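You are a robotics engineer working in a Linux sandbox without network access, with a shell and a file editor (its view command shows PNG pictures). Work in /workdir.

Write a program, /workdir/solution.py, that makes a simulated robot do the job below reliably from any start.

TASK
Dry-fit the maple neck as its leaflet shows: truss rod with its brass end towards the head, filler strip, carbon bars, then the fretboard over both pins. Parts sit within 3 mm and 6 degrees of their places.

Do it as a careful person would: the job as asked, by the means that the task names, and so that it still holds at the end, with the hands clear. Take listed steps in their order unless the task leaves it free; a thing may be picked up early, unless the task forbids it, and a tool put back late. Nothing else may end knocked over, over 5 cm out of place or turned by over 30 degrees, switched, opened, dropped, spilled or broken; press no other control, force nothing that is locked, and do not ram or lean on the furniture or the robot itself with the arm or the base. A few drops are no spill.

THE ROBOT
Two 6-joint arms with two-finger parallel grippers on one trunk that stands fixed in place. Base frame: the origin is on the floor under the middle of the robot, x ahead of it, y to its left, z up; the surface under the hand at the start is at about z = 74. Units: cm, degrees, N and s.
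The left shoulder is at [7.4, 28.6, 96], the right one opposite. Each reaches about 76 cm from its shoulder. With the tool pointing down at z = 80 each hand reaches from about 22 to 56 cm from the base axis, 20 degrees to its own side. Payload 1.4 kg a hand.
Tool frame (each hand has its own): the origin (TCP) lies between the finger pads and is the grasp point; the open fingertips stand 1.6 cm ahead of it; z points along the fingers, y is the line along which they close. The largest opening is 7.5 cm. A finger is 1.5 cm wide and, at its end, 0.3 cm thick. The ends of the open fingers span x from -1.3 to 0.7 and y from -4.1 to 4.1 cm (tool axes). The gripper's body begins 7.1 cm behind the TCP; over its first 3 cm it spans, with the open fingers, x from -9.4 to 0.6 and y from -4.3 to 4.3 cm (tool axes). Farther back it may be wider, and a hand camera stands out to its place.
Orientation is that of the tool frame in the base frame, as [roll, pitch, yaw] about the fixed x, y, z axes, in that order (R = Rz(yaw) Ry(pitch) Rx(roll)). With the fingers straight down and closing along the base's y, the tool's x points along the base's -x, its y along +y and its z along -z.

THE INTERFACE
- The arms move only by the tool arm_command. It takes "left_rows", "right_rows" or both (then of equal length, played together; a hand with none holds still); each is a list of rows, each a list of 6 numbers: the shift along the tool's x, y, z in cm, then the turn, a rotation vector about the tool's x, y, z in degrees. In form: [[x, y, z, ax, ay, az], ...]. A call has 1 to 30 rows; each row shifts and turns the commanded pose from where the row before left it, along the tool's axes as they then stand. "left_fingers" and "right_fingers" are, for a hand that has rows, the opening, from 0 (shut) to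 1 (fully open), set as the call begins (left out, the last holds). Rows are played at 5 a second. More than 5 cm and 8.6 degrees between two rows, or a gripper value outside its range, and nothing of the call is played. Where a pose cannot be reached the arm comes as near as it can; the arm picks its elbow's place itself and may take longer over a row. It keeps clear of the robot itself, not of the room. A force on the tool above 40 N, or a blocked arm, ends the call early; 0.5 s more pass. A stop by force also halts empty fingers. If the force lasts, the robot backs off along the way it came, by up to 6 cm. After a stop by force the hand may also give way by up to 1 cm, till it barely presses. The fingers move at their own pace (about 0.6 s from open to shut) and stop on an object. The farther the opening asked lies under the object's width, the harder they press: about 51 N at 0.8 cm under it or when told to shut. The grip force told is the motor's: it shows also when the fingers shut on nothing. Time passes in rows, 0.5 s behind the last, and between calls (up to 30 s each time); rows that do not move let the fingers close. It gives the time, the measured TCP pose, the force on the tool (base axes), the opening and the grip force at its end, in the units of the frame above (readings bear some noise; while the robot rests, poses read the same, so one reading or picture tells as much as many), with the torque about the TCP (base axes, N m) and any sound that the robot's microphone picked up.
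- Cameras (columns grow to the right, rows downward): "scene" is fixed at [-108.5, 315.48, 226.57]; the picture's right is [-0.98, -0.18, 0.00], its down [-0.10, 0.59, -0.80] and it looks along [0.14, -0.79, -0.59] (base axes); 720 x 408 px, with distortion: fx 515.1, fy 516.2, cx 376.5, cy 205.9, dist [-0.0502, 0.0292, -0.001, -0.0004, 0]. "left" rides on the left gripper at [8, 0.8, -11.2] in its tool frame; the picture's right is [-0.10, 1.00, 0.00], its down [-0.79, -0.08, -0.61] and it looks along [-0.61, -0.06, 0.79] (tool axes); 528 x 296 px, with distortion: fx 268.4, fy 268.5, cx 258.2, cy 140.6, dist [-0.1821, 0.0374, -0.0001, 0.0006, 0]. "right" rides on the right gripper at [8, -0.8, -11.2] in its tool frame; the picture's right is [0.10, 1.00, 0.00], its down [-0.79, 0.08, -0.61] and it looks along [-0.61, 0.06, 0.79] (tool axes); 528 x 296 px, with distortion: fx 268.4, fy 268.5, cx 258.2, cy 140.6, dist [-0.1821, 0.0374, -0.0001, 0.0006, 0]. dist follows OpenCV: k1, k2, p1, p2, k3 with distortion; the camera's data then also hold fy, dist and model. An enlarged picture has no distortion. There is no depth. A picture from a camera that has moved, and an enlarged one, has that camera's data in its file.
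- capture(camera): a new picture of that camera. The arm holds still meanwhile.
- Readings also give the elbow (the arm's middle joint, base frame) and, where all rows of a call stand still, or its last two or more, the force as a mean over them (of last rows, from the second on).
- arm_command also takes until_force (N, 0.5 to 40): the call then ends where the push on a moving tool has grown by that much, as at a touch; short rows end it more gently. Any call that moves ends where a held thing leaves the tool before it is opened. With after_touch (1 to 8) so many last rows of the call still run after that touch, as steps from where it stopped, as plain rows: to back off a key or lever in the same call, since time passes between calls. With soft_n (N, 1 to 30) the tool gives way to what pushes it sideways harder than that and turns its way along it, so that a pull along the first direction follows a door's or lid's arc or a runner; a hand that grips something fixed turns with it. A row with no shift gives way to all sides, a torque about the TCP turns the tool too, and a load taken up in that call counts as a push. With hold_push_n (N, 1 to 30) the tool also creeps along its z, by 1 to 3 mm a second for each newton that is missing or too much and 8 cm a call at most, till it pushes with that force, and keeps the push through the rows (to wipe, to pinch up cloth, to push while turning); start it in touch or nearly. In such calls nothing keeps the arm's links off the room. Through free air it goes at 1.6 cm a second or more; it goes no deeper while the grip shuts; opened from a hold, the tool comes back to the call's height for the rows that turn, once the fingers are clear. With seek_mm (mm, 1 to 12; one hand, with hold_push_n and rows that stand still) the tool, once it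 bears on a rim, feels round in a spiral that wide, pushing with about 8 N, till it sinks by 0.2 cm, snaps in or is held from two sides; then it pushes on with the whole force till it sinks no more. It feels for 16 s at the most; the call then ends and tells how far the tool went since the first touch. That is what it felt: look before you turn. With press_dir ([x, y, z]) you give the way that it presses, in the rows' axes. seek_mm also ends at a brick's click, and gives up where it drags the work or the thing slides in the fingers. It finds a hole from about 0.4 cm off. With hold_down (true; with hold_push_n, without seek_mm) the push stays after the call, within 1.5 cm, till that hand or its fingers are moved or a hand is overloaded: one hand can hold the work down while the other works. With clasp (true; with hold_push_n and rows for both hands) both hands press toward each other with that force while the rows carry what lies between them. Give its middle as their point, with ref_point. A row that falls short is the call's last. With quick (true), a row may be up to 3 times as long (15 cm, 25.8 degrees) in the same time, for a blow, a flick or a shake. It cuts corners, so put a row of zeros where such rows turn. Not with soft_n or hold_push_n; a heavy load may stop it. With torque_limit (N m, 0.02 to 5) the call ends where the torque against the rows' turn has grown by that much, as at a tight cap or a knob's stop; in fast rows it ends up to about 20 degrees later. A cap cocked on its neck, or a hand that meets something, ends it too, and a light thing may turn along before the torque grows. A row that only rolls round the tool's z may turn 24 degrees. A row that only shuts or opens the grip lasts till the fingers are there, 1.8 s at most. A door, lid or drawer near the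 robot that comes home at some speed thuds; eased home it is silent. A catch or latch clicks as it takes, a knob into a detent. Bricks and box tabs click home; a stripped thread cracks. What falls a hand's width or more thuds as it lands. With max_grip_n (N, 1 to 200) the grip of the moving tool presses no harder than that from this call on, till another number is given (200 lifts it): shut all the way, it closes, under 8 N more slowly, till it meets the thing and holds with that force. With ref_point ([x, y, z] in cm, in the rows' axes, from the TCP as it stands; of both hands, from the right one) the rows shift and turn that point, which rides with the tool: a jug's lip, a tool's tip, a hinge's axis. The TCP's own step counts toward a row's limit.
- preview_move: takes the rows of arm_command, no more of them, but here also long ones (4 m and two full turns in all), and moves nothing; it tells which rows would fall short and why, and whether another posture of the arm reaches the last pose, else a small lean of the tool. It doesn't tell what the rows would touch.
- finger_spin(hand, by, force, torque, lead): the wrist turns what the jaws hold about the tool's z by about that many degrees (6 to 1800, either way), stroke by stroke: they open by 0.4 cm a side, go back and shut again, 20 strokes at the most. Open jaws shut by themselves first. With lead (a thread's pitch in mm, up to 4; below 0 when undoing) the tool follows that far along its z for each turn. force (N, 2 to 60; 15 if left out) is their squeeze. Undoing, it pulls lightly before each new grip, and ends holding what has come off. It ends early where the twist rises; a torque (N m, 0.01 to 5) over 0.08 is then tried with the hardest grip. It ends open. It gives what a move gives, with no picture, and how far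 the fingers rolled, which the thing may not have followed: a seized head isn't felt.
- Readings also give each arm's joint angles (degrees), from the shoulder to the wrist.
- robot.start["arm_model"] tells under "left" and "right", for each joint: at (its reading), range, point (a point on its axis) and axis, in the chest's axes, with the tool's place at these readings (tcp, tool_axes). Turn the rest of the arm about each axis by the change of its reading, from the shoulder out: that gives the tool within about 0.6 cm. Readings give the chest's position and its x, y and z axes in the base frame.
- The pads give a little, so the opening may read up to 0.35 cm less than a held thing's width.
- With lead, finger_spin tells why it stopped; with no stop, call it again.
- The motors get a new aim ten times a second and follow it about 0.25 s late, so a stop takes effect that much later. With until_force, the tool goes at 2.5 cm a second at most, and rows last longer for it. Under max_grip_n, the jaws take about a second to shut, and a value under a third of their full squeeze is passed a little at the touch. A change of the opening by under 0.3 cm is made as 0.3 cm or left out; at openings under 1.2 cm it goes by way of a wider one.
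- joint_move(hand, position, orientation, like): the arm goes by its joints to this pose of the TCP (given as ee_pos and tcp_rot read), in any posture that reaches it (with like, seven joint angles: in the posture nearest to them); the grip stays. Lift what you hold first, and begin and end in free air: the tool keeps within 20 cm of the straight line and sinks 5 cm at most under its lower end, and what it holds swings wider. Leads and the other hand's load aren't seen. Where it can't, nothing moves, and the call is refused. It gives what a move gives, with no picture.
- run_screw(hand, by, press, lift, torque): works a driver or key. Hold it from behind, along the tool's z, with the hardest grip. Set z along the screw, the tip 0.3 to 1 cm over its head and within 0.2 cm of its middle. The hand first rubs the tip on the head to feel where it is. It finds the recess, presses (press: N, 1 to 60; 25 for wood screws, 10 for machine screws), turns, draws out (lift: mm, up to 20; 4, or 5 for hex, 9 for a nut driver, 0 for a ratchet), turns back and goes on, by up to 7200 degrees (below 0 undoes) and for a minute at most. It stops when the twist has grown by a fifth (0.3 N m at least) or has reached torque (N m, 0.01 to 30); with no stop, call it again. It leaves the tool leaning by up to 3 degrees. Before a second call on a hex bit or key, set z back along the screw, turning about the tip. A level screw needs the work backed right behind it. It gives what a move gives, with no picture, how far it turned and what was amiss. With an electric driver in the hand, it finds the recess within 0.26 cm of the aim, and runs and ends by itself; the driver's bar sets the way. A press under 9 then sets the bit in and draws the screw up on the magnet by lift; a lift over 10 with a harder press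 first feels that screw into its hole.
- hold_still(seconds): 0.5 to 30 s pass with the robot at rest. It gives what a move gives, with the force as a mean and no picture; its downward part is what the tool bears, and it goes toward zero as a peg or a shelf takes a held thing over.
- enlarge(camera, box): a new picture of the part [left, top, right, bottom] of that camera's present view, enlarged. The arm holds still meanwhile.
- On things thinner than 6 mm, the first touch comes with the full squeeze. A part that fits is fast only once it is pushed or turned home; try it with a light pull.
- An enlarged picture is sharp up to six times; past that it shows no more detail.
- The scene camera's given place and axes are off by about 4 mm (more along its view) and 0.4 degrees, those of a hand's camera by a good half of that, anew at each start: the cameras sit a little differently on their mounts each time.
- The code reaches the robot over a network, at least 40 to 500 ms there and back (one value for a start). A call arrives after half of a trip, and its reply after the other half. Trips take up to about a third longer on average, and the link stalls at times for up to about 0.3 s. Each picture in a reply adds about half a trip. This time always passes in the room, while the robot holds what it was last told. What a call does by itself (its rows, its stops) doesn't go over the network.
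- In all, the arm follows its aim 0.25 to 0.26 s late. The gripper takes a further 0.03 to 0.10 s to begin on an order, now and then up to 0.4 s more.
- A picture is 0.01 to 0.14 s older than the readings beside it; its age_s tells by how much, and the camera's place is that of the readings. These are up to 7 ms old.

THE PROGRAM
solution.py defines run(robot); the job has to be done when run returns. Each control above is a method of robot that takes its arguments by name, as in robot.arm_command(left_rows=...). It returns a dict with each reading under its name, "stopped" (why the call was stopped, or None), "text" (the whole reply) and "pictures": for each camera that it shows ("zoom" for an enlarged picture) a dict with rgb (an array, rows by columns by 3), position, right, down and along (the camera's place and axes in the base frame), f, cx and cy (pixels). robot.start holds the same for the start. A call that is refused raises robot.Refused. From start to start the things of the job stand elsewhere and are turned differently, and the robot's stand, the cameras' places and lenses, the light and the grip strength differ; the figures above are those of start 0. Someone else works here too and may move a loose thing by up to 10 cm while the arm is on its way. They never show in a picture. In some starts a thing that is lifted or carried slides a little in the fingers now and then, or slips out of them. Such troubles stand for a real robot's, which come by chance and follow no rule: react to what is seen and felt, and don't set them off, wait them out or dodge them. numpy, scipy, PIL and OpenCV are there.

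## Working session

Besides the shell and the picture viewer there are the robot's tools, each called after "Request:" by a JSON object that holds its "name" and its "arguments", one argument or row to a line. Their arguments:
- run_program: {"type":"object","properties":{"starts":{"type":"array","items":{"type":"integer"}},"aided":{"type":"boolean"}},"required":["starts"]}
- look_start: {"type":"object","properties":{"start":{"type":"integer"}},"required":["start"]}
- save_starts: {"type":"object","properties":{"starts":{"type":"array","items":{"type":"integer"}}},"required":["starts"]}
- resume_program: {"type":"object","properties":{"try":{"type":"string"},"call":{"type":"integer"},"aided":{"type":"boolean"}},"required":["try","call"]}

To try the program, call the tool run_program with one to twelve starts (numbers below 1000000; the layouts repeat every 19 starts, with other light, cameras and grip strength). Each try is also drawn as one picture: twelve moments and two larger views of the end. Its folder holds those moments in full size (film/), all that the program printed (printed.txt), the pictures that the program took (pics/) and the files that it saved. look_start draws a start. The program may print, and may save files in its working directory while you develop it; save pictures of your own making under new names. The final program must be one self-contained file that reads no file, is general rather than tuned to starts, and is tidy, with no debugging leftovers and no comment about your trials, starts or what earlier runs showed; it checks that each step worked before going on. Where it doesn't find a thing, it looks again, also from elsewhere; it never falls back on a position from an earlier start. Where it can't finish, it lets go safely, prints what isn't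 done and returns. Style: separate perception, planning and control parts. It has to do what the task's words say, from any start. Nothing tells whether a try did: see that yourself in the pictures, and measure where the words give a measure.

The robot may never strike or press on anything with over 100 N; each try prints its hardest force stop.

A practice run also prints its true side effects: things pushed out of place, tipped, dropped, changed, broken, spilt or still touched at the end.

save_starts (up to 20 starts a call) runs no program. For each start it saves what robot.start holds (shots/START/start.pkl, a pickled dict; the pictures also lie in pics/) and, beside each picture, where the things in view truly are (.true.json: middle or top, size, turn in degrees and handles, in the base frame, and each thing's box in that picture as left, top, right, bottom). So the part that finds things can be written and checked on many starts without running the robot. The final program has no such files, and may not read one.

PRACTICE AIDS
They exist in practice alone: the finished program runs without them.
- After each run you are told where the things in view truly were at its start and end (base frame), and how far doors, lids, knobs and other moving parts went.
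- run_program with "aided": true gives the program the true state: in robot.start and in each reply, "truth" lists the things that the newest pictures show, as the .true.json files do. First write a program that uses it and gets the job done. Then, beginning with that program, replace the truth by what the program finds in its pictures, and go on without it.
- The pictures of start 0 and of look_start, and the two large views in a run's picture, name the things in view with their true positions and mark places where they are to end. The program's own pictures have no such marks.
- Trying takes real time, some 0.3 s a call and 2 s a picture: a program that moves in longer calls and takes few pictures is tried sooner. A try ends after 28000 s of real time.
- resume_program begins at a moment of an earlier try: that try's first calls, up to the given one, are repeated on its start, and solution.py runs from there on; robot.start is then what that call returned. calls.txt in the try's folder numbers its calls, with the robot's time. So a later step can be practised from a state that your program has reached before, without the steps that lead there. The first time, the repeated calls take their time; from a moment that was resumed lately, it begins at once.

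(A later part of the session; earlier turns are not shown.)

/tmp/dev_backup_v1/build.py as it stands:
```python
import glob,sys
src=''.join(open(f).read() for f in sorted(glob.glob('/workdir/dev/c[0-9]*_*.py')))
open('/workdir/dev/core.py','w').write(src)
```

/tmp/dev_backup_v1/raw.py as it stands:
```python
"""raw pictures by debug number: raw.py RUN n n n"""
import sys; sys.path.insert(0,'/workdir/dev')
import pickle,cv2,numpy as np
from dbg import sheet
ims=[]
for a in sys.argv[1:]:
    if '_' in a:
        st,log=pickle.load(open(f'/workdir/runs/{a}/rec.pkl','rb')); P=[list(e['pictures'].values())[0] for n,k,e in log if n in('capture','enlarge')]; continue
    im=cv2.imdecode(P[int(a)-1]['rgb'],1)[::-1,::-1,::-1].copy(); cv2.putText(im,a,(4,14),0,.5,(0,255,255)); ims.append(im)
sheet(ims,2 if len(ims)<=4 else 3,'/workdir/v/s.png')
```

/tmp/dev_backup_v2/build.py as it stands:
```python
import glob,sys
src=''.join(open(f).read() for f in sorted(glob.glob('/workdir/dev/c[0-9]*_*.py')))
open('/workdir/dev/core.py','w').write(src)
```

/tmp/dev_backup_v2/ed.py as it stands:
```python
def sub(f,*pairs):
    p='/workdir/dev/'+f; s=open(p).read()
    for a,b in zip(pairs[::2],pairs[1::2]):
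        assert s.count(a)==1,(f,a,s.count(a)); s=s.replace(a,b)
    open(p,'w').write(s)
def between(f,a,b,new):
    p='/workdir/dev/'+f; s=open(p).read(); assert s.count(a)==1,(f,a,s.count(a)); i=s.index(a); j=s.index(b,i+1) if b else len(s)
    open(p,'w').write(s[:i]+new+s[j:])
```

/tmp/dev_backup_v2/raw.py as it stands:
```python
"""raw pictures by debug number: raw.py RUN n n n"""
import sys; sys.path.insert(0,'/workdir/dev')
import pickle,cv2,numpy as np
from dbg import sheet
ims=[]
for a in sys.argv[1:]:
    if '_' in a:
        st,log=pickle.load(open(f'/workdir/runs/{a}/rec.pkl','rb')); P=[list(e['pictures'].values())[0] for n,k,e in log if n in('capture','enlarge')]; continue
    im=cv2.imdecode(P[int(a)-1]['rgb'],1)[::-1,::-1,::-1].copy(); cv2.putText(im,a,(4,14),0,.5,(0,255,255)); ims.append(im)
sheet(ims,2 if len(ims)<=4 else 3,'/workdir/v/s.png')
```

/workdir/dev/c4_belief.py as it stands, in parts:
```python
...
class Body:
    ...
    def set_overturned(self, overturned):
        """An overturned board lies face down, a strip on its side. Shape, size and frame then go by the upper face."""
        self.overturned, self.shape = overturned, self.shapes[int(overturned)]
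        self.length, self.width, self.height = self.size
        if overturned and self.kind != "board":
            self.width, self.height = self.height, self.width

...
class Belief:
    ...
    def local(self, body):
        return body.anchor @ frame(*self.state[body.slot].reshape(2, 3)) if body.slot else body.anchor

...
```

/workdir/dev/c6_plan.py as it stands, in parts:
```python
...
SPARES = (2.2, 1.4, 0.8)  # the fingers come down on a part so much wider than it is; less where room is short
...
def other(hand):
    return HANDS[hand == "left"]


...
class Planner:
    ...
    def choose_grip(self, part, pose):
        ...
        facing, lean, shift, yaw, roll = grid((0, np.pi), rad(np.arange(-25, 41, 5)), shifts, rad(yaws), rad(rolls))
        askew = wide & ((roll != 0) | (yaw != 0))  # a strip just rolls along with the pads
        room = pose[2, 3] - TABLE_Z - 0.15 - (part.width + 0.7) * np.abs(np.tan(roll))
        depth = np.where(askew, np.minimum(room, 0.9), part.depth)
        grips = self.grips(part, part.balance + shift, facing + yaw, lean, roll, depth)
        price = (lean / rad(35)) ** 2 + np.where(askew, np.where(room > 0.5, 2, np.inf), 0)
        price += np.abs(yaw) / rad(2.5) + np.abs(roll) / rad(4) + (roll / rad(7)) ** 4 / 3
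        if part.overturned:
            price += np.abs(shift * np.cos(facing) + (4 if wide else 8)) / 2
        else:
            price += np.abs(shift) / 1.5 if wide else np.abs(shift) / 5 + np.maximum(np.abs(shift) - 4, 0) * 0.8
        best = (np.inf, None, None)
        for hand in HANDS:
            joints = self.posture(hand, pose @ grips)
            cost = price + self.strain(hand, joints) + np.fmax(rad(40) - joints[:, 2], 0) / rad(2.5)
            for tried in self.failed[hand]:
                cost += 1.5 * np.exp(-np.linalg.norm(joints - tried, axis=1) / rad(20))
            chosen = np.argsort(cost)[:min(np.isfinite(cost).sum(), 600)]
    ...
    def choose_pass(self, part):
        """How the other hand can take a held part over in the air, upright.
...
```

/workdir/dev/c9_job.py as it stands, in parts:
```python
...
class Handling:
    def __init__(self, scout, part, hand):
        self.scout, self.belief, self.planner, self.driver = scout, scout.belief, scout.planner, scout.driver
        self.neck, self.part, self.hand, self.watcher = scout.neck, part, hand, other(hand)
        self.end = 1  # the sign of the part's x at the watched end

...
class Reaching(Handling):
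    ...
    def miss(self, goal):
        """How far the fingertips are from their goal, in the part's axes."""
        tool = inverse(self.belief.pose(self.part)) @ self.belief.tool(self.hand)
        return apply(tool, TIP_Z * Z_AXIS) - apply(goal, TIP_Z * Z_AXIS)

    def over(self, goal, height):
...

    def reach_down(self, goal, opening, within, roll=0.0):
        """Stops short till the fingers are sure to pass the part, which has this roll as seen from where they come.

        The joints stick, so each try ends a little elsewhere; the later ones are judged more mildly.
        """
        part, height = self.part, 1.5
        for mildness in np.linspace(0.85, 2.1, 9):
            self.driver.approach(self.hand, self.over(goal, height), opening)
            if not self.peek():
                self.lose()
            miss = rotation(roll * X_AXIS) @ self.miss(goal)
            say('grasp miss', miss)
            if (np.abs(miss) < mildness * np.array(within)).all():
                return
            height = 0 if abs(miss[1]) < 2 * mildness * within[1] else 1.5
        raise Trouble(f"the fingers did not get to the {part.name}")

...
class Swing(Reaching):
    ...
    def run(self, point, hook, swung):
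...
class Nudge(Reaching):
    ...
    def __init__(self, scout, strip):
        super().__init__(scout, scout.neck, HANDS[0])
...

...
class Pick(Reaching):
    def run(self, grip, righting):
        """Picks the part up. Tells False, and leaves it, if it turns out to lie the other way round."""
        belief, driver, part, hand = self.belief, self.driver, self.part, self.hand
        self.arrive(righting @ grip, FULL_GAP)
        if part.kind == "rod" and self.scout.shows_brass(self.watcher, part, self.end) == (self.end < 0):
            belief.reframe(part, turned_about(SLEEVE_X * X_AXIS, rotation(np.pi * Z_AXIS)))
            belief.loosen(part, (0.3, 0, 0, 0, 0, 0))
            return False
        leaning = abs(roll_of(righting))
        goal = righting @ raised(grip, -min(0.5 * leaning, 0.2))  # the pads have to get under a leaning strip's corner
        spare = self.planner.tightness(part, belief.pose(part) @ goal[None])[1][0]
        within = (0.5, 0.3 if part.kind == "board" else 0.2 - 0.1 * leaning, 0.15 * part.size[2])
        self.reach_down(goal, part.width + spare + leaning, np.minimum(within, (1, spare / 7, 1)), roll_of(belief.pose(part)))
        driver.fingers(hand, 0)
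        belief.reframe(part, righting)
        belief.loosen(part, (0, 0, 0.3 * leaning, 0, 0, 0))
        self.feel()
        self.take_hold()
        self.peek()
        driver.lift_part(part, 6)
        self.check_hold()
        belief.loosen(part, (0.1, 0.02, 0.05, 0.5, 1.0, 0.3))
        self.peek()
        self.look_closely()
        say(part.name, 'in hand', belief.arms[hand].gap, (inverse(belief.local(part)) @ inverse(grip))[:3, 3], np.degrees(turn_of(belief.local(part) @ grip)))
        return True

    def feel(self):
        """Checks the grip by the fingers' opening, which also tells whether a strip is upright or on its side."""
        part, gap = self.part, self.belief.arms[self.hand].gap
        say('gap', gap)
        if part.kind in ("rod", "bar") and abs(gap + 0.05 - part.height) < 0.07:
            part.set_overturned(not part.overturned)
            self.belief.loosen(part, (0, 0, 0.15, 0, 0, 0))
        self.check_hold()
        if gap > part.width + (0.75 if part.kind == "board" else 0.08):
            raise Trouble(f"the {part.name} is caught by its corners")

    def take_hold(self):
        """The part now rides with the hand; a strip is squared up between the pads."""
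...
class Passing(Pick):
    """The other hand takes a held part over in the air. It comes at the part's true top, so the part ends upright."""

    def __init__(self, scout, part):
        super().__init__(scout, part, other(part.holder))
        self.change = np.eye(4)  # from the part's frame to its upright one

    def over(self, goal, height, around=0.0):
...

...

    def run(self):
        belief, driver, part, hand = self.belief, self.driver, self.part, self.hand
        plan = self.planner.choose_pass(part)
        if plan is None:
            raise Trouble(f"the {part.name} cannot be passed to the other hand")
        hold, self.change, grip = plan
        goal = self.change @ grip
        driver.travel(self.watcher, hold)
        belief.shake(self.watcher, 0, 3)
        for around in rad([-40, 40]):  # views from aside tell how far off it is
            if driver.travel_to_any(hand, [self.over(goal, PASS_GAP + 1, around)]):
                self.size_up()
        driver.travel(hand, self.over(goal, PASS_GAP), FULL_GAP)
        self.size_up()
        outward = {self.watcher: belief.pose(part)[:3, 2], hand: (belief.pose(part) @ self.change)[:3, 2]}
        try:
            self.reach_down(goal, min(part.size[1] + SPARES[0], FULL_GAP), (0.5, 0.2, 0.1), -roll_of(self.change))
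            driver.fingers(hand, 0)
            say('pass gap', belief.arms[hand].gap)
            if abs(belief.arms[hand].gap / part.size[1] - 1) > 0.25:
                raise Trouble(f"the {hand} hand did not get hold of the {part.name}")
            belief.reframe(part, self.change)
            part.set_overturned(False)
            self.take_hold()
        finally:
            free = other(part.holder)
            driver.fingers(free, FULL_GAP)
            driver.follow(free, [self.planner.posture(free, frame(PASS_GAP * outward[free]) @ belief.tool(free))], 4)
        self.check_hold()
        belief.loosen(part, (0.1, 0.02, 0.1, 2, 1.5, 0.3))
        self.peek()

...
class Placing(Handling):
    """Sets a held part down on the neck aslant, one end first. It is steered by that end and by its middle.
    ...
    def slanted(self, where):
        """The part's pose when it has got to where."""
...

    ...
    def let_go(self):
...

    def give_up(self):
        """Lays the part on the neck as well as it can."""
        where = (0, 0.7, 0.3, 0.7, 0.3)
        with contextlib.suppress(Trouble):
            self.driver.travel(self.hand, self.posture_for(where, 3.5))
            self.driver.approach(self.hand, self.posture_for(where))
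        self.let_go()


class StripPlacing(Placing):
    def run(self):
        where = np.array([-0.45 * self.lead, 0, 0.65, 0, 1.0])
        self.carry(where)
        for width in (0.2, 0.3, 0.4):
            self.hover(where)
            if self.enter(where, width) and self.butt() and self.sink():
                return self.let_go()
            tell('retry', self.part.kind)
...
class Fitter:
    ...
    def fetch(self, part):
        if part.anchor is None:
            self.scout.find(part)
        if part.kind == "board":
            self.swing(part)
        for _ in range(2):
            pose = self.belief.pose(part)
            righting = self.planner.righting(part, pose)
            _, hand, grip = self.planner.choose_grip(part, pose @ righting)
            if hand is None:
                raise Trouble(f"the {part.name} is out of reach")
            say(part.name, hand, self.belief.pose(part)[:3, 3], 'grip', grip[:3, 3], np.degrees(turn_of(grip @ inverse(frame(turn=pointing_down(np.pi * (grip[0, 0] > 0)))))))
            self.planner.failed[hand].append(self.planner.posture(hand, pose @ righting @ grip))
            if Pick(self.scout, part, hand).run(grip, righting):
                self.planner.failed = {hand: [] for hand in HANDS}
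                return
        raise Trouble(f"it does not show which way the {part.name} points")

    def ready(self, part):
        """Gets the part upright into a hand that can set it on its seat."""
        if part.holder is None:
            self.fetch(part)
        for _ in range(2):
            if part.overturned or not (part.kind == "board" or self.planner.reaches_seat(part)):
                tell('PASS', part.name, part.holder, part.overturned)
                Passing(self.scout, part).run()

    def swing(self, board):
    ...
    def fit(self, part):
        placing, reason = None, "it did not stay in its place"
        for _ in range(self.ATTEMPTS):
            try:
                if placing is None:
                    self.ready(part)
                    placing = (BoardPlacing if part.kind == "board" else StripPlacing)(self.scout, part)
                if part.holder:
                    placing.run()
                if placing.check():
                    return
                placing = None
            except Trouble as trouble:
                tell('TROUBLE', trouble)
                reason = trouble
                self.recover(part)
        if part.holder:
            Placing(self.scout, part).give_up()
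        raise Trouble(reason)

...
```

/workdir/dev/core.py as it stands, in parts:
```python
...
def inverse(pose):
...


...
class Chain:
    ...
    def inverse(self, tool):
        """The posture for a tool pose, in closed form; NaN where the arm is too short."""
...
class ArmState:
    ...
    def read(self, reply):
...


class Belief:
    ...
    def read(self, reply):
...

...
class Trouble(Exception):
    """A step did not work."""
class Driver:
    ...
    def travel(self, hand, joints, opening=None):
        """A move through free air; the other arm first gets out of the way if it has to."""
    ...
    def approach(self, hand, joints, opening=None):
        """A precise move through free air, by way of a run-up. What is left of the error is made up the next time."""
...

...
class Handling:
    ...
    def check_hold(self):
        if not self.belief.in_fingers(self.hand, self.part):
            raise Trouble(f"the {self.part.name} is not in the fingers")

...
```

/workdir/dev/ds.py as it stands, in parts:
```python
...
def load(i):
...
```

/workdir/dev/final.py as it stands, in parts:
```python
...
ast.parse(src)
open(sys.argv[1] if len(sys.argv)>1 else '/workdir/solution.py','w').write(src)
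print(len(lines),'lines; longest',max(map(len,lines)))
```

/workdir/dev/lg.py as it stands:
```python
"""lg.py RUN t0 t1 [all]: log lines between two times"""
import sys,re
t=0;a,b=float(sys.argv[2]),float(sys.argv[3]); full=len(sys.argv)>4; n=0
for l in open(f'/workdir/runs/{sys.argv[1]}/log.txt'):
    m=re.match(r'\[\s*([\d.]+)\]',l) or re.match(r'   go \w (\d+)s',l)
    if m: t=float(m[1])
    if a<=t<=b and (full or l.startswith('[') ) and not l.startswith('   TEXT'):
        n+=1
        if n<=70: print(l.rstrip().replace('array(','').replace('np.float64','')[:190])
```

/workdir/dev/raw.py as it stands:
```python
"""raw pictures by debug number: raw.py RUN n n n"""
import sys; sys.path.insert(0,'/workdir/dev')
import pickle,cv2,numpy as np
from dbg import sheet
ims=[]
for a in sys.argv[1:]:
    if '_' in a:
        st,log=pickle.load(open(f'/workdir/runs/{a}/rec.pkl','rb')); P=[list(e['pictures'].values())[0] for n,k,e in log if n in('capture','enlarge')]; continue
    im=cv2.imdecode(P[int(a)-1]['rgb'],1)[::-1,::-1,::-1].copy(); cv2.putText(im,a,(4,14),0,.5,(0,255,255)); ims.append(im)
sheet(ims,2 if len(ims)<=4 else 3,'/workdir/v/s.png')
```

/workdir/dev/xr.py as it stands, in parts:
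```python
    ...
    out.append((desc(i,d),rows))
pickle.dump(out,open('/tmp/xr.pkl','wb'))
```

```bash
cd /workdir; python3 - <<'E'
import re,glob,os,collections
runs=collections.defaultdict(list)
for d in sorted(glob.glob('runs/0[2345]*')):
    s=open(d+'/solution.py').read() if os.path.exists(d+'/solution.py') else ''
    kind='drop' if 'DROP' in s else 'data' if 'sol_data' in s or 'pickle.dump' in s else 'nat'
    if kind!='nat': continue
    t=open(d+'/printed.txt').read() if os.path.exists(d+'/printed.txt') else ''
    tr=[re.sub(r'^\[\s*([\d]+)\.\d\] TROUBLE the ',r'\1 ',l)[:46] for l in t.splitlines() if 'TROUBLE' in l and ('in the fingers' in l or 'leaves' in l or 'left' in l or 'longer' in l or 'corners' in l)]
    runs[d[5:8]].append((d[9:],tr))
for r,v in runs.items():
    print(r,len(v),'starts;',[(a[5:],len(t)) for a,t in v if t])
E
```

```text
020 1 starts; []
021 1 starts; []
022 1 starts; []
023 12 starts; [('36', 2), ('37', 8), ('41', 1)]
024 6 starts; []
025 4 starts; []
026 4 starts; []
027 4 starts; []
028 12 starts; [('37', 3), ('38', 1), ('39', 2), ('41', 1)]
029 3 starts; [('0', 4), ('7', 2)]
030 3 starts; []
031 4 starts; []
032 8 starts; [('44', 1), ('47', 1)]
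033 10 starts; [('104', 1), ('112', 1), ('85', 1), ('93', 1), ('94', 1)]
034 4 starts; []
035 10 starts; []
036 1 starts; []
037 1 starts; []
038 1 starts; []
039 1 starts; []
040 1 starts; []
041 1 starts; []
042 1 starts; []
043 1 starts; []
044 1 starts; []
045 1 starts; []
046 9 starts; []
047 4 starts; [('212', 2), ('214', 1), ('218', 10)]
050 3 starts; [('212', 1)]
053 8 starts; [('224', 1), ('226', 2)]
```

```bash
cd /workdir; grep -c "did not get to" runs/054*/printed.txt runs/052*/printed.txt 2>/dev/null | grep -v ":0"; python3 - <<'E'
import re,glob
for f in sorted(glob.glob('/workdir/runs/054*/log.txt')):
    L=open(f).read().splitlines()
    for i,l in enumerate(L):
        if 'did not get to' in l and l.startswith('['):
            ms=[x for x in L[max(0,i-40):i] if 'grasp miss' in x][-9:]
            gs=[re.search(r'gap ([\d.]+)',x)[1] for x in L[max(0,i-6):i] if x.startswith('   go')][-1:]
            ex=[x for x in L[:i] if 'examined' in x][-1][8:]
            print(f[14:26],l[:8],gs,ex); print('    ',' '.join(re.sub(r'\s+',',',x.split('miss')[1].strip()) for x in ms[1::2]))
E
```

```text
runs/054_start3/printed.txt:1
runs/054_start4/printed.txt:2
runs/054_start5/printed.txt:1
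054_start3/l [397.0]  ['2.7'] examined [3, 3] False [42.67 -4.64 75.05] 4
     [0.19,0.55,0.44] [0.19,0.43,0.43] [,0.11,-0.24,-0.36] [,0.03,-0.39,-0.46]
054_start4/l [134.7]  ['2.06'] examined [3, 3] False [39.58  5.25 74.97] -1
     [0.43,0.3,0.62] [0.38,0.19,0.61] [0.41,0.19,0.6,] [0.39,0.19,0.6,]
054_start4/l [203.6]  ['2.04'] examined [3, 3] False [39.56  5.3  74.99] -2
     [0.39,0.41,0.62] [0.5,0.4,0.62] [0.39,0.29,0.59] [0.38,0.22,0.59]
054_start5/l [272.5]  ['1.91'] examined [3, 3] False [ 48.45 -15.8   74.91] 3
     [0.18,0.49,0.55] [0.26,0.46,0.56] [0.,0.43,0.56] [0.02,0.34,0.56]
```

```bash
cd /workdir; sed -n 1,159p dev/c2_models.py | grep -v "^$" | sed -n 1,150p | cut -c1-170 | grep -n -i "REST\|SUPPORT\|FINGERS\|def \|JIG\|TIP_" | head -40; grep -n "def rod_shape" -A16 dev/c2_models.py
```

```text
6:REST_HEIGHT = 1.2       # the rests hold the parts this far over the table
14:JIG_HALF_WIDTH = 5.0    # the jig's plate and clamps reach this far from the neck's middle
15:SUPPORT_X = 13.0        # the board's rest bears it this far from its middle
16:TIP_Z = 1.6             # the fingertips ahead of the TCP
17:TIP_X = (-0.5, 0.6)     # the span of their flat end
24:    def __init__(self, tolerance, solids=(), finest=np.inf):
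32:    def add(self, points, along, faces, step, long):
42:    def line(self, a, b, faces=(Z_AXIS, Z_AXIS), step=ANY_STEP):
49:    def border(self, corners, z=0.0, step=ANY_STEP):
53:    def ring(self, centre, radius, step):
58:    def slab(self, corners, height):
68:def rectangle(x0, x1, half_width, y=0.0):
70:def neck_shape():
71:    """The neck on its jig, which still shows when the board covers the neck."""
78:    shape.border(np.roll(rectangle(-25.49, 23, JIG_HALF_WIDTH), 2, axis=0).tolist(), -2.23)
88:def strip_shape(length, width, height):
92:def rod_shape(length, width, height):
102:def board_shape(face_up):
112:def fingertip_shape():
113:    """The outline of the fully open fingers' ends, as the hand's own camera sees it."""
121:def finger_solids(side):
123:    sections = [(TIP_Z, TIP_X[0], 0.28), (-0.5, -2.3, 0.75), (-3.7, -5.2, 2.1), (-5.0, -9.3, 2.5), (-6.8, -9.3, 2.5)]
126:FINGERS = {side: finger_solids(side) for side in (-1, 1)}
112:def rod_shape(length, width, height):
113-    shape, half = Shape(0.03, [box((19.45, length / 2), (-0.4, 0.4), (-0.42 - height / 2, 0.42 - height / 2))]), width / 2
114-    shape.slab(rectangle(-length / 2, 19.42, half), height)
115-    sleeve = np.abs(shape.points[:, 0] - SLEEVE_X) < 19.05  # its edges are rounded
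116-    shape.points[sleeve] -= 0.03 * np.sign(shape.points[sleeve] + height / 2 * Z_AXIS) * (0, 1, 1)
117-    for x, step in ((-20.15, BLUER), (17.95, -BLUER), (19.47, YELLOWER)):  # steel, blue sleeve, steel, brass
118-        shape.line((x, half, 0), (x, -half, 0), step=step)
119-        shape.line((x, -half, 0), (x, -half, -height), (-Y_AXIS, -Y_AXIS), step)
120-        shape.line((x, half, -height), (x, half, 0), (Y_AXIS, Y_AXIS), step)
121-    return shape
122-
123-
124-def board_shape(face_up):
125-    shape = Shape(0.015)
126-    shape.slab([(23, 2.3), (-23, 2.95), (-23, -2.95), (23, -2.3)], 0.6)
127-    if face_up:
128-        for dot in DOTS:
```

```bash
cd /workdir; ls runs/054_start4/dbg | head -3; ls runs/054_start4/dbg | wc -l; python3 dev/lg.py 054_start4 100 135 all | cut -c1-150 | grep -v "^   go" | head -30; python3 - <<'E'
import json
for t in json.load(open('/workdir/shots/0/pics/000_scene.true.json')) if True else []:
    print(t if isinstance(t,str) else {k:t[k] for k in t if k in('name','centre','size','yaw','top','foot_top_z')})
E
```

```text
001.jpg
002.jpg
003.jpg
265
   pic 40 r z1.0 neck 193/0.97 |neck [ 0.01 -0.17 -0.19] [-0.27  0.08  0.06]
   pic 41 r z2.4 rod 145/0.98/0.94 |rod [-0.14 -0.11 -0.08] [ 0.98  0.01 -0.12]
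   pic 42 r z1.0 neck 103/0.96 rod 106/0.96/0.98 |rod [-0.12 -0.13 -0.09] [ 0.49 -0.03 -0.32]
   pic 43 l z1.0 neck 205/0.93 rod 56/1.00/1.00
   pic 44 r z3.2 neck 8/1.00 rod 134/0.96/0.91 |rod [-0.02 -0.1  -0.08] [ 0.65 -0.04  0.04]
[112.5] see [3, 3, 3]
[112.5] brass 1 [-0.06  0.67  0.34 -0.06]
   pic 45 l z2.2 neck 79/1.00 rod 65/1.00
[115.7] grasp miss [-0.24  0.08  1.33]
   pic 46 l z2.1 neck 73/1.00 rod 65/1.00
[118.0] grasp miss [0.43 0.3  0.62]
   pic 47 l z2.1 neck 72/1.00 rod 65/1.00
[120.3] grasp miss [0.44 0.26 0.6 ]
   pic 48 l z2.1 neck 73/1.00 rod 65/1.00
[122.7] grasp miss [0.38 0.19 0.61]
   pic 49 l z2.1 neck 71/1.00 rod 65/1.00
[125.1] grasp miss [0.39 0.19 0.6 ]
   pic 50 l z2.1 neck 70/1.00 rod 65/1.00
[127.5] grasp miss [0.41 0.19 0.6 ]
   pic 51 l z2.2 neck 69/1.00 rod 65/1.00
[129.9] grasp miss [0.42 0.19 0.63]
   pic 52 l z2.1 neck 73/1.00 rod 64/1.00
[132.3] grasp miss [0.39 0.19 0.6 ]
   pic 53 l z2.1 neck 70/1.00 rod 65/1.00
[134.7] grasp miss [0.4  0.19 0.6 ]
[134.7] TROUBLE the fingers did not get to the truss rod
time_s
things
```

```bash
cd /workdir; python3 - <<'E'
import json
for t in json.load(open('/workdir/shots/0/pics/000_scene.true.json'))['things']:
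    print({k:t[k] for k in t if k not in('box','handles')})
E
python3 dev/raw.py 054_start4 2>&1 | tail -2; cat dev/sh.py | head -20
```

```text
{'name': 'truss rod', 'centre': [30.7, -10.5, 75.7], 'size': [43.3, 0.9, 1.0], 'yaw': -96.0, 'tilt': 0, 'foot_top_z': [75.2, 76.1]}
{'name': 'mahogany filler strip', 'centre': [24.7, -9.8, 75.5], 'size': [40.6, 0.6, 0.6], 'yaw': -96.0, 'tilt': 0, 'foot_top_z': [75.2, 75.8]}
{'name': 'carbon bar', 'centre': [27.7, -10.3, 75.7], 'size': [37.0, 0.5, 1.0], 'yaw': -96.0, 'tilt': 0, 'foot_top_z': [75.2, 76.1]}
{'name': 'carbon bar', 'centre': [33.6, -11.7, 75.7], 'size': [37.0, 0.5, 1.0], 'yaw': -96.0, 'tilt': 0, 'foot_top_z': [75.2, 76.1]}
{'name': 'slotted fretboard', 'centre': [56.1, 0.8, 75.5], 'size': [46.0, 5.9, 0.6], 'yaw': -87.0, 'tilt': 0, 'foot_top_z': [75.2, 75.8]}
{'name': 'strip rest', 'centre': [29.2, -10.0, 74.7], 'size': [25.4, 12.0, 1.5], 'yaw': -96.0, 'tilt': 0, 'foot_top_z': [74.0, 75.5]}
{'name': 'tuner bushing', 'centre': [26.5, 35.5, 75.6], 'size': [1.5, 1.5, 1.5], 'yaw': -5.0, 'tilt': 0, 'foot_top_z': [74.8, 76.3]}
{'name': 'fretboard rest', 'centre': [56.1, 0.8, 74.6], 'size': [27.4, 6.6, 1.2], 'yaw': -87.0, 'tilt': 0, 'foot_top_z': [74.0, 75.2]}
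{'name': 'tuner bushing', 'centre': [26.5, 38.7, 75.6], 'size': [1.5, 1.5, 1.5], 'yaw': -22.0, 'tilt': 0, 'foot_top_z': [74.8, 76.3]}
{'name': 'tuner bushing', 'centre': [26.5, 41.9, 75.6], 'size': [1.5, 1.5, 1.5], 'yaw': -39.0, 'tilt': 0, 'foot_top_z': [74.8, 76.3]}
{'name': 'bushing block', 'centre': [26.5, 43.5, 74.8], 'size': [20.0, 3.2, 1.6], 'yaw': -90.0, 'tilt': 0, 'foot_top_z': [74.0, 75.6]}
{'name': 'slotted bone nut', 'centre': [31.8, 43.5, 74.5], 'size': [4.4, 0.5, 1.0], 'yaw': -86.0, 'tilt': 0, 'foot_top_z': [74.0, 74.9]}
    H=max(i.shape[0] for i in ims);W=max(i.shape[1] for i in ims)
ValueError: max() iterable argument is empty
import sys,cv2; sys.path.insert(0,'/workdir/dev')
from dbg import sheet
d=sys.argv[1]; d=d if d.startswith('v/') else f'runs/{d}/dbg'
ns=[]
for a in sys.argv[2:]:
    if '-' in a: x,y=a.split('-'); ns+=list(range(int(x),int(y)+1))
    else: ns.append(int(a))
ims=[cv2.imread(f'/workdir/{d}/{n:03d}.jpg') for n in ns]
sheet([i for i in ims if i is not None],2 if len(ns)<=4 else 3,'/workdir/v/s.png')
```

```bash
cd /workdir; python3 dev/sh.py 054_start4 42 43 46 50
```

```text
(no output)
```

View /workdir/v/s.png

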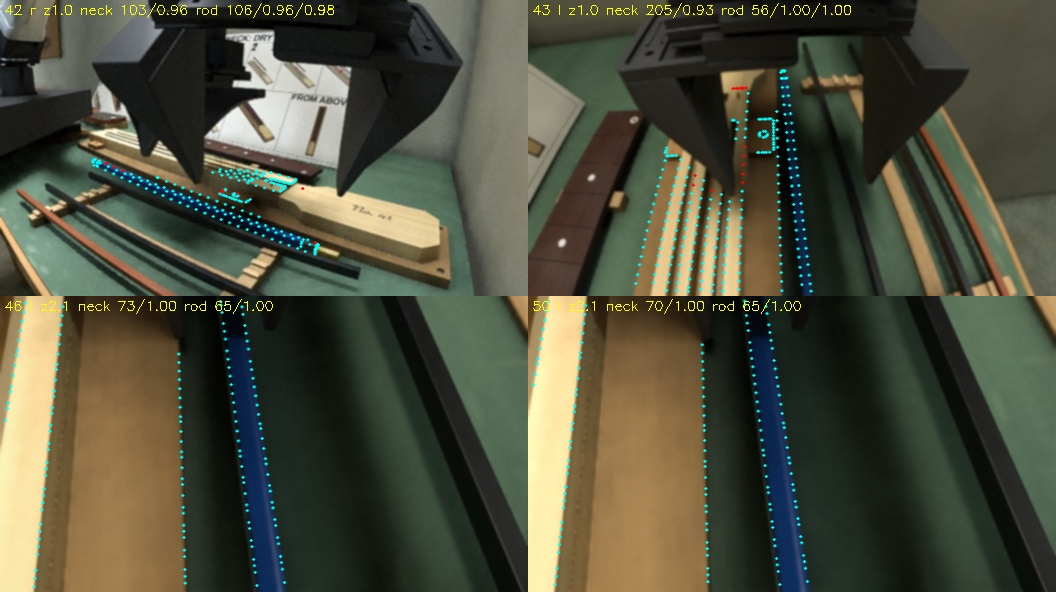

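```bash
cd /workdir/dev; cp -r /workdir/dev /tmp/dev_backup_v3 2>/dev/null; sed -n 1,60p c4_belief.py; sed -n 140,185p c4_belief.py
```

```text
# ======================================================================================
# Perception 2: one estimate (a Kalman filter) of the arms' errors and the things' poses
# ======================================================================================

# What a picture shows of a thing: nothing; long edges, but no end where one should be; long edges only; an end too.
ABSENT, ENDLESS, SIDES, WHOLE = range(4)


class Body:
    """A rigid thing. Its pose is anchor, in its holder's tool axes or the base's, changed by a twist of the state."""

    def __init__(self, name, kind, shapes, size=(0, 0, 0), seat=(0, 0, 0), depth=0.0, balance=0.0):
        self.name, self.kind, self.size = name, kind, size
        self.shapes = shapes               # upright, and overturned if that makes a difference
        self.set_overturned(False)
        self.seat = np.array(seat, float)  # where its origin belongs, in the neck's axes
        self.depth = depth                 # how far the fingertips reach down its sides
        self.balance = balance             # the x of its centre of mass
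        self.anchor, self.holder, self.slot = None, None, None
        self.fitted = False
        self.disturbed = False             # something has gone wrong with it, so it may lie anyhow
        self.last_place = None             # where it was when it got lost

    def set_overturned(self, overturned):
        """An overturned board lies face down, a strip on its side. Shape, size and frame then go by the upper face."""
        self.overturned, self.shape = overturned, self.shapes[int(overturned)]
        self.length, self.width, self.height = self.size
        if overturned and self.kind != "board":
            self.width, self.height = self.height, self.width

    def axis(self, count=15):
        return np.linspace(-0.5, 0.5, count)[:, None] * self.length * X_AXIS

    def end_patch(self, end, span):
        """Points round one end of the body, and so far along it."""
        return np.array([(end * (self.length / 2 - x), y, 0) for x in np.linspace(-2.5, span, 8) for y in (-3.2, 3.2)])


class ArmState:
    """What the robot reports of one arm, and where its errors lie in the state."""

    SIZE = 30

    def __init__(self, start, hand, first):
        self.hand, self.chain = hand, Chain(start, hand)
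        self.offsets, self.sag, self.play, self.slack, self.mount = (
            slice(k, k + 6) for k in range(first, first + self.SIZE, 6))
        self.side = np.zeros(6)  # the way that each joint last turned
        self.read(start)
        self.picture = self.lens = Picture(start["pictures"][hand])
        self.told_mount = inverse(self.told) @ self.picture.told_pose
        self.tips = Body("fingertips", "fingertips", [fingertip_shape()])
        self.tips.anchor, self.tips.holder = np.eye(4), hand

    def read(self, reply):
        turn = Rotation.from_euler("xyz", reply[self.hand + "_tcp_rot"], degrees=True).as_matrix()
        self.told = frame(reply[self.hand + "_ee_pos"], turn)
        self.motors = rad(reply[self.hand + "_joint angles"])[Chain.MOVING]

    def local(self, body):
        return body.anchor @ frame(*self.state[body.slot].reshape(2, 3)) if body.slot else body.anchor

    def pose(self, body):
        return self.tool(body.holder) @ self.local(body) if body.holder else self.local(body)

    def body_rates(self, body):
        rates = self.tool_rates(body.holder) if body.holder else np.zeros((6, len(self.state)))
        if body.slot:
            rates[:, body.slot] += adjoint(self.pose(body))
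        return rates

    def held(self, hand):
        return [body for body in self.bodies if body.holder == hand]

    def in_fingers(self, hand, body):
        return self.arms[hand].gap > 0.95 * body.width - 0.3

    def put(self, body, pose, doubt):
        """Forgets what was known of the body; it is now thought to lie at pose."""
        body.anchor, body.holder = pose, None
        self.state[body.slot] = self.spread[body.slot] = self.spread[:, body.slot] = 0
        self.loosen(body, doubt)

    def forget(self, body):
        if body.anchor is not None:
            body.last_place = self.pose(body)[:3, 3]
        body.anchor, body.holder, body.fitted, body.disturbed = None, None, False, True
        body.set_overturned(False)

    def reframe(self, body, change):
        """The body has not moved, but its frame has by this change."""
        rates = np.eye(len(self.state))
        rates[body.slot, body.slot] = adjoint(inverse(change))
        self.spread = rates @ self.spread @ rates.T
        body.anchor, self.state[body.slot] = self.local(body) @ change, 0

    def loosen(self, body, doubt):
        """The body may have moved by about so many cm along and degrees round its own axes. A held strip cannot roll."""
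        free = (1, 1, 1, body.holder is None or body.kind == "board", 1, 1)
        self.spread[body.slot, body.slot] += np.diag((np.r_[doubt[:3], rad(doubt[3:])] * free) ** 2 + 1e-10)

    def hand_over(self, body, holder):
        """From now on the body moves with this hand, or (None) stays where it is."""
        pose, rates = self.pose(body), self.body_rates(body)
```

```bash
cd /workdir/dev; cat > /tmp/e1.py <<'E'
from ed import *
sub('c4_belief.py','''        self.last_place = None             # where it was when it got lost
''','''        self.last_place = None             # where it was when it got lost
        self.source = None                 # the pose of its holder's tool as that took it up from where it lay
''')
sub('c4_belief.py','''    def in_fingers(self, hand, body):
        return self.arms[hand].gap > 0.95 * body.width - 0.3
''','''    def thickness(self, hand):
        """How thick a thing the fingers hold; the pads give a little."""
        return self.arms[hand].gap + 0.12

    def in_fingers(self, hand, body):
        return self.thickness(hand) > 0.95 * body.width - 0.18
''')
sub('c9_job.py','''        part, gap = self.part, self.belief.arms[self.hand].gap
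        say('gap', gap)
        if part.kind in ("rod", "bar") and abs(gap + 0.05 - part.height) < 0.07:
''','''        part, thickness = self.part, self.belief.thickness(self.hand)
        say('thickness %.2f' % thickness)
        if part.kind in ("rod", "bar") and abs(thickness - part.height) < 0.06:
''')
sub('c9_job.py','''        if gap > part.width + (0.75 if part.kind == "board" else 0.08):
            raise Trouble(f"the {part.name} is caught by its corners")
''','''        if abs(thickness - part.width) > (0.87 if part.kind == "board" else 0.1):
            raise Trouble(f"the {part.name} is caught by its corners, or another part with it")
''')
sub('c9_job.py','''            if abs(belief.arms[hand].gap / part.size[1] - 1) > 0.25:
''','''            if abs(belief.thickness(hand) / part.size[1] - 1) > 0.25:
''')
sub('c9_job.py','''    def reach_down(self, goal, opening, within, roll=0.0):
        """Stops short till the fingers are sure to pass the part, which has this roll as seen from where they come.

        The joints stick, so each try ends a little elsewhere; the later ones are judged more mildly.
        """''','''    def reach_down(self, goal, opening, within, roll=0.0):
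        """Stops short till the fingers are sure to pass the part, which has this roll as seen from where they come.

        The joints stick, so each try ends a little elsewhere; the later ones are judged more mildly.
        Fingers that come to stand on something go up again, and close in as far as the part allows.
        """''')
sub('c9_job.py','''            height = 0 if abs(miss[1]) < 2 * mildness * within[1] else 1.5
''','''            held_up = height == 0 and miss[2] > 0.3
            height = 1.5 if held_up or abs(miss[1]) > 2 * mildness * within[1] else 0
            if held_up and part is not self.neck:
                opening = min(opening, max(opening - 0.7, part.width + SPARES[-1]))
''')
sub('c9_job.py','''        self.feel()
        self.take_hold()
''','''        self.feel()
        self.take_hold()
        part.source = belief.tool(hand)
''')
sub('c9_job.py','''    def run(self):
        belief, driver, part, hand = self.belief, self.driver, self.part, self.hand
        plan = self.planner.choose_pass(part)
        if plan is None:
            raise Trouble(f"the {part.name} cannot be passed to the other hand")
        hold, self.change, grip = plan
        goal = self.change @ grip
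''','''    def run(self, hold, grip):
        belief, driver, part, hand = self.belief, self.driver, self.part, self.hand
        goal = self.change @ grip
''')
sub('c9_job.py','''    def __init__(self, scout, part):
        super().__init__(scout, part, other(part.holder))
        self.change = np.eye(4)  # from the part's frame to its upright one
''','''    def __init__(self, scout, part, change):
        super().__init__(scout, part, other(part.holder))
        self.change = change  # from the part's frame to its upright one
''')
sub('c9_job.py','''            part.set_overturned(False)
            self.take_hold()
''','''            part.set_overturned(False)
            self.take_hold()
            part.source = None
''')
between('c9_job.py','''    def give_up(self):''','''class StripPlacing''','''    def lay_down(self):
        """Lays the part back where this hand took it up, or else on the neck."""
        on_neck = self.slanted((0, 0.7, 0.3, 0.7, 0.3)) @ inverse(self.belief.local(self.part))
        for tool in [on_neck] if self.part.source is None else [self.part.source, on_neck]:
            with contextlib.suppress(Trouble):
                self.driver.travel(self.hand, self.planner.over(self.hand, tool, 5))
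                self.driver.approach(self.hand, self.planner.over(self.hand, tool, 0.1))
                break
        self.let_go()


''')
sub('c9_job.py','''            if Pick(self.scout, part, hand).run(grip, righting):
                self.planner.failed = {hand: [] for hand in HANDS}
                return
''','''            if Pick(self.scout, part, hand).run(grip, righting):
                return
''')
sub('c9_job.py','''                Passing(self.scout, part).run()
''','''                plan = self.planner.choose_pass(part)
                if plan is None:
                    Placing(self.scout, part).lay_down()
                    raise Trouble(f"the {part.name} cannot be passed to the other hand")
                hold, change, grip = plan
                Passing(self.scout, part, change).run(hold, grip)
        self.planner.failed = {hand: [] for hand in HANDS}
''')
sub('c9_job.py','Placing(self.scout, part).give_up()','Placing(self.scout, part).lay_down()')
sub('c6_plan.py','''            price += np.abs(shift * np.cos(facing) + (4 if wide else 8)) / 2
''','''            price += np.abs(shift * np.cos(facing) + (4 if wide else 8)) / 2 + np.maximum(-lean - rad(10), 0) / rad(5)
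''')
E
PYTHONPATH=. python3 /tmp/e1.py; grep -n "def between" -A8 ed.py; grep -n "class StripPlacing" -B16 c9_job.py | head -30
```

```text
6:def between(f,a,b,new):
7-    p='/workdir/dev/'+f; s=open(p).read(); assert s.count(a)==1,(f,a,s.count(a)); i=s.index(a); j=s.index(b,i+1) if b else len(s)
8-    open(p,'w').write(s[:i]+new+s[j:])
366-        self.belief.hand_over(self.part, None)
367-        self.driver.fingers(self.hand, min(self.belief.arms[self.hand].gap + 0.9 + 0.2 * self.part.width, FULL_GAP))
368-        self.driver.lift(self.hand, 6)
369-        self.driver.fingers(self.hand, FULL_GAP)
370-
371-    def lay_down(self):
372-        """Lays the part back where this hand took it up, or else on the neck."""
373-        on_neck = self.slanted((0, 0.7, 0.3, 0.7, 0.3)) @ inverse(self.belief.local(self.part))
374-        for tool in [on_neck] if self.part.source is None else [self.part.source, on_neck]:
375-            with contextlib.suppress(Trouble):
376-                self.driver.travel(self.hand, self.planner.over(self.hand, tool, 5))
377-                self.driver.approach(self.hand, self.planner.over(self.hand, tool, 0.1))
378-                break
379-        self.let_go()
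380-
381-
382:class StripPlacing(Placing):
```

```bash
cd /workdir; python3 dev/build.py; echo '{"seed":6,"attempts":7,"parts":[0,1,2,4],"lift":0.2,"stop":1}' > dev/drop.json; cp dev/sol_drop2.py solution.py; python3 -m pyflakes dev/core.py 2>/dev/null | head
```

```text
(no output)
```

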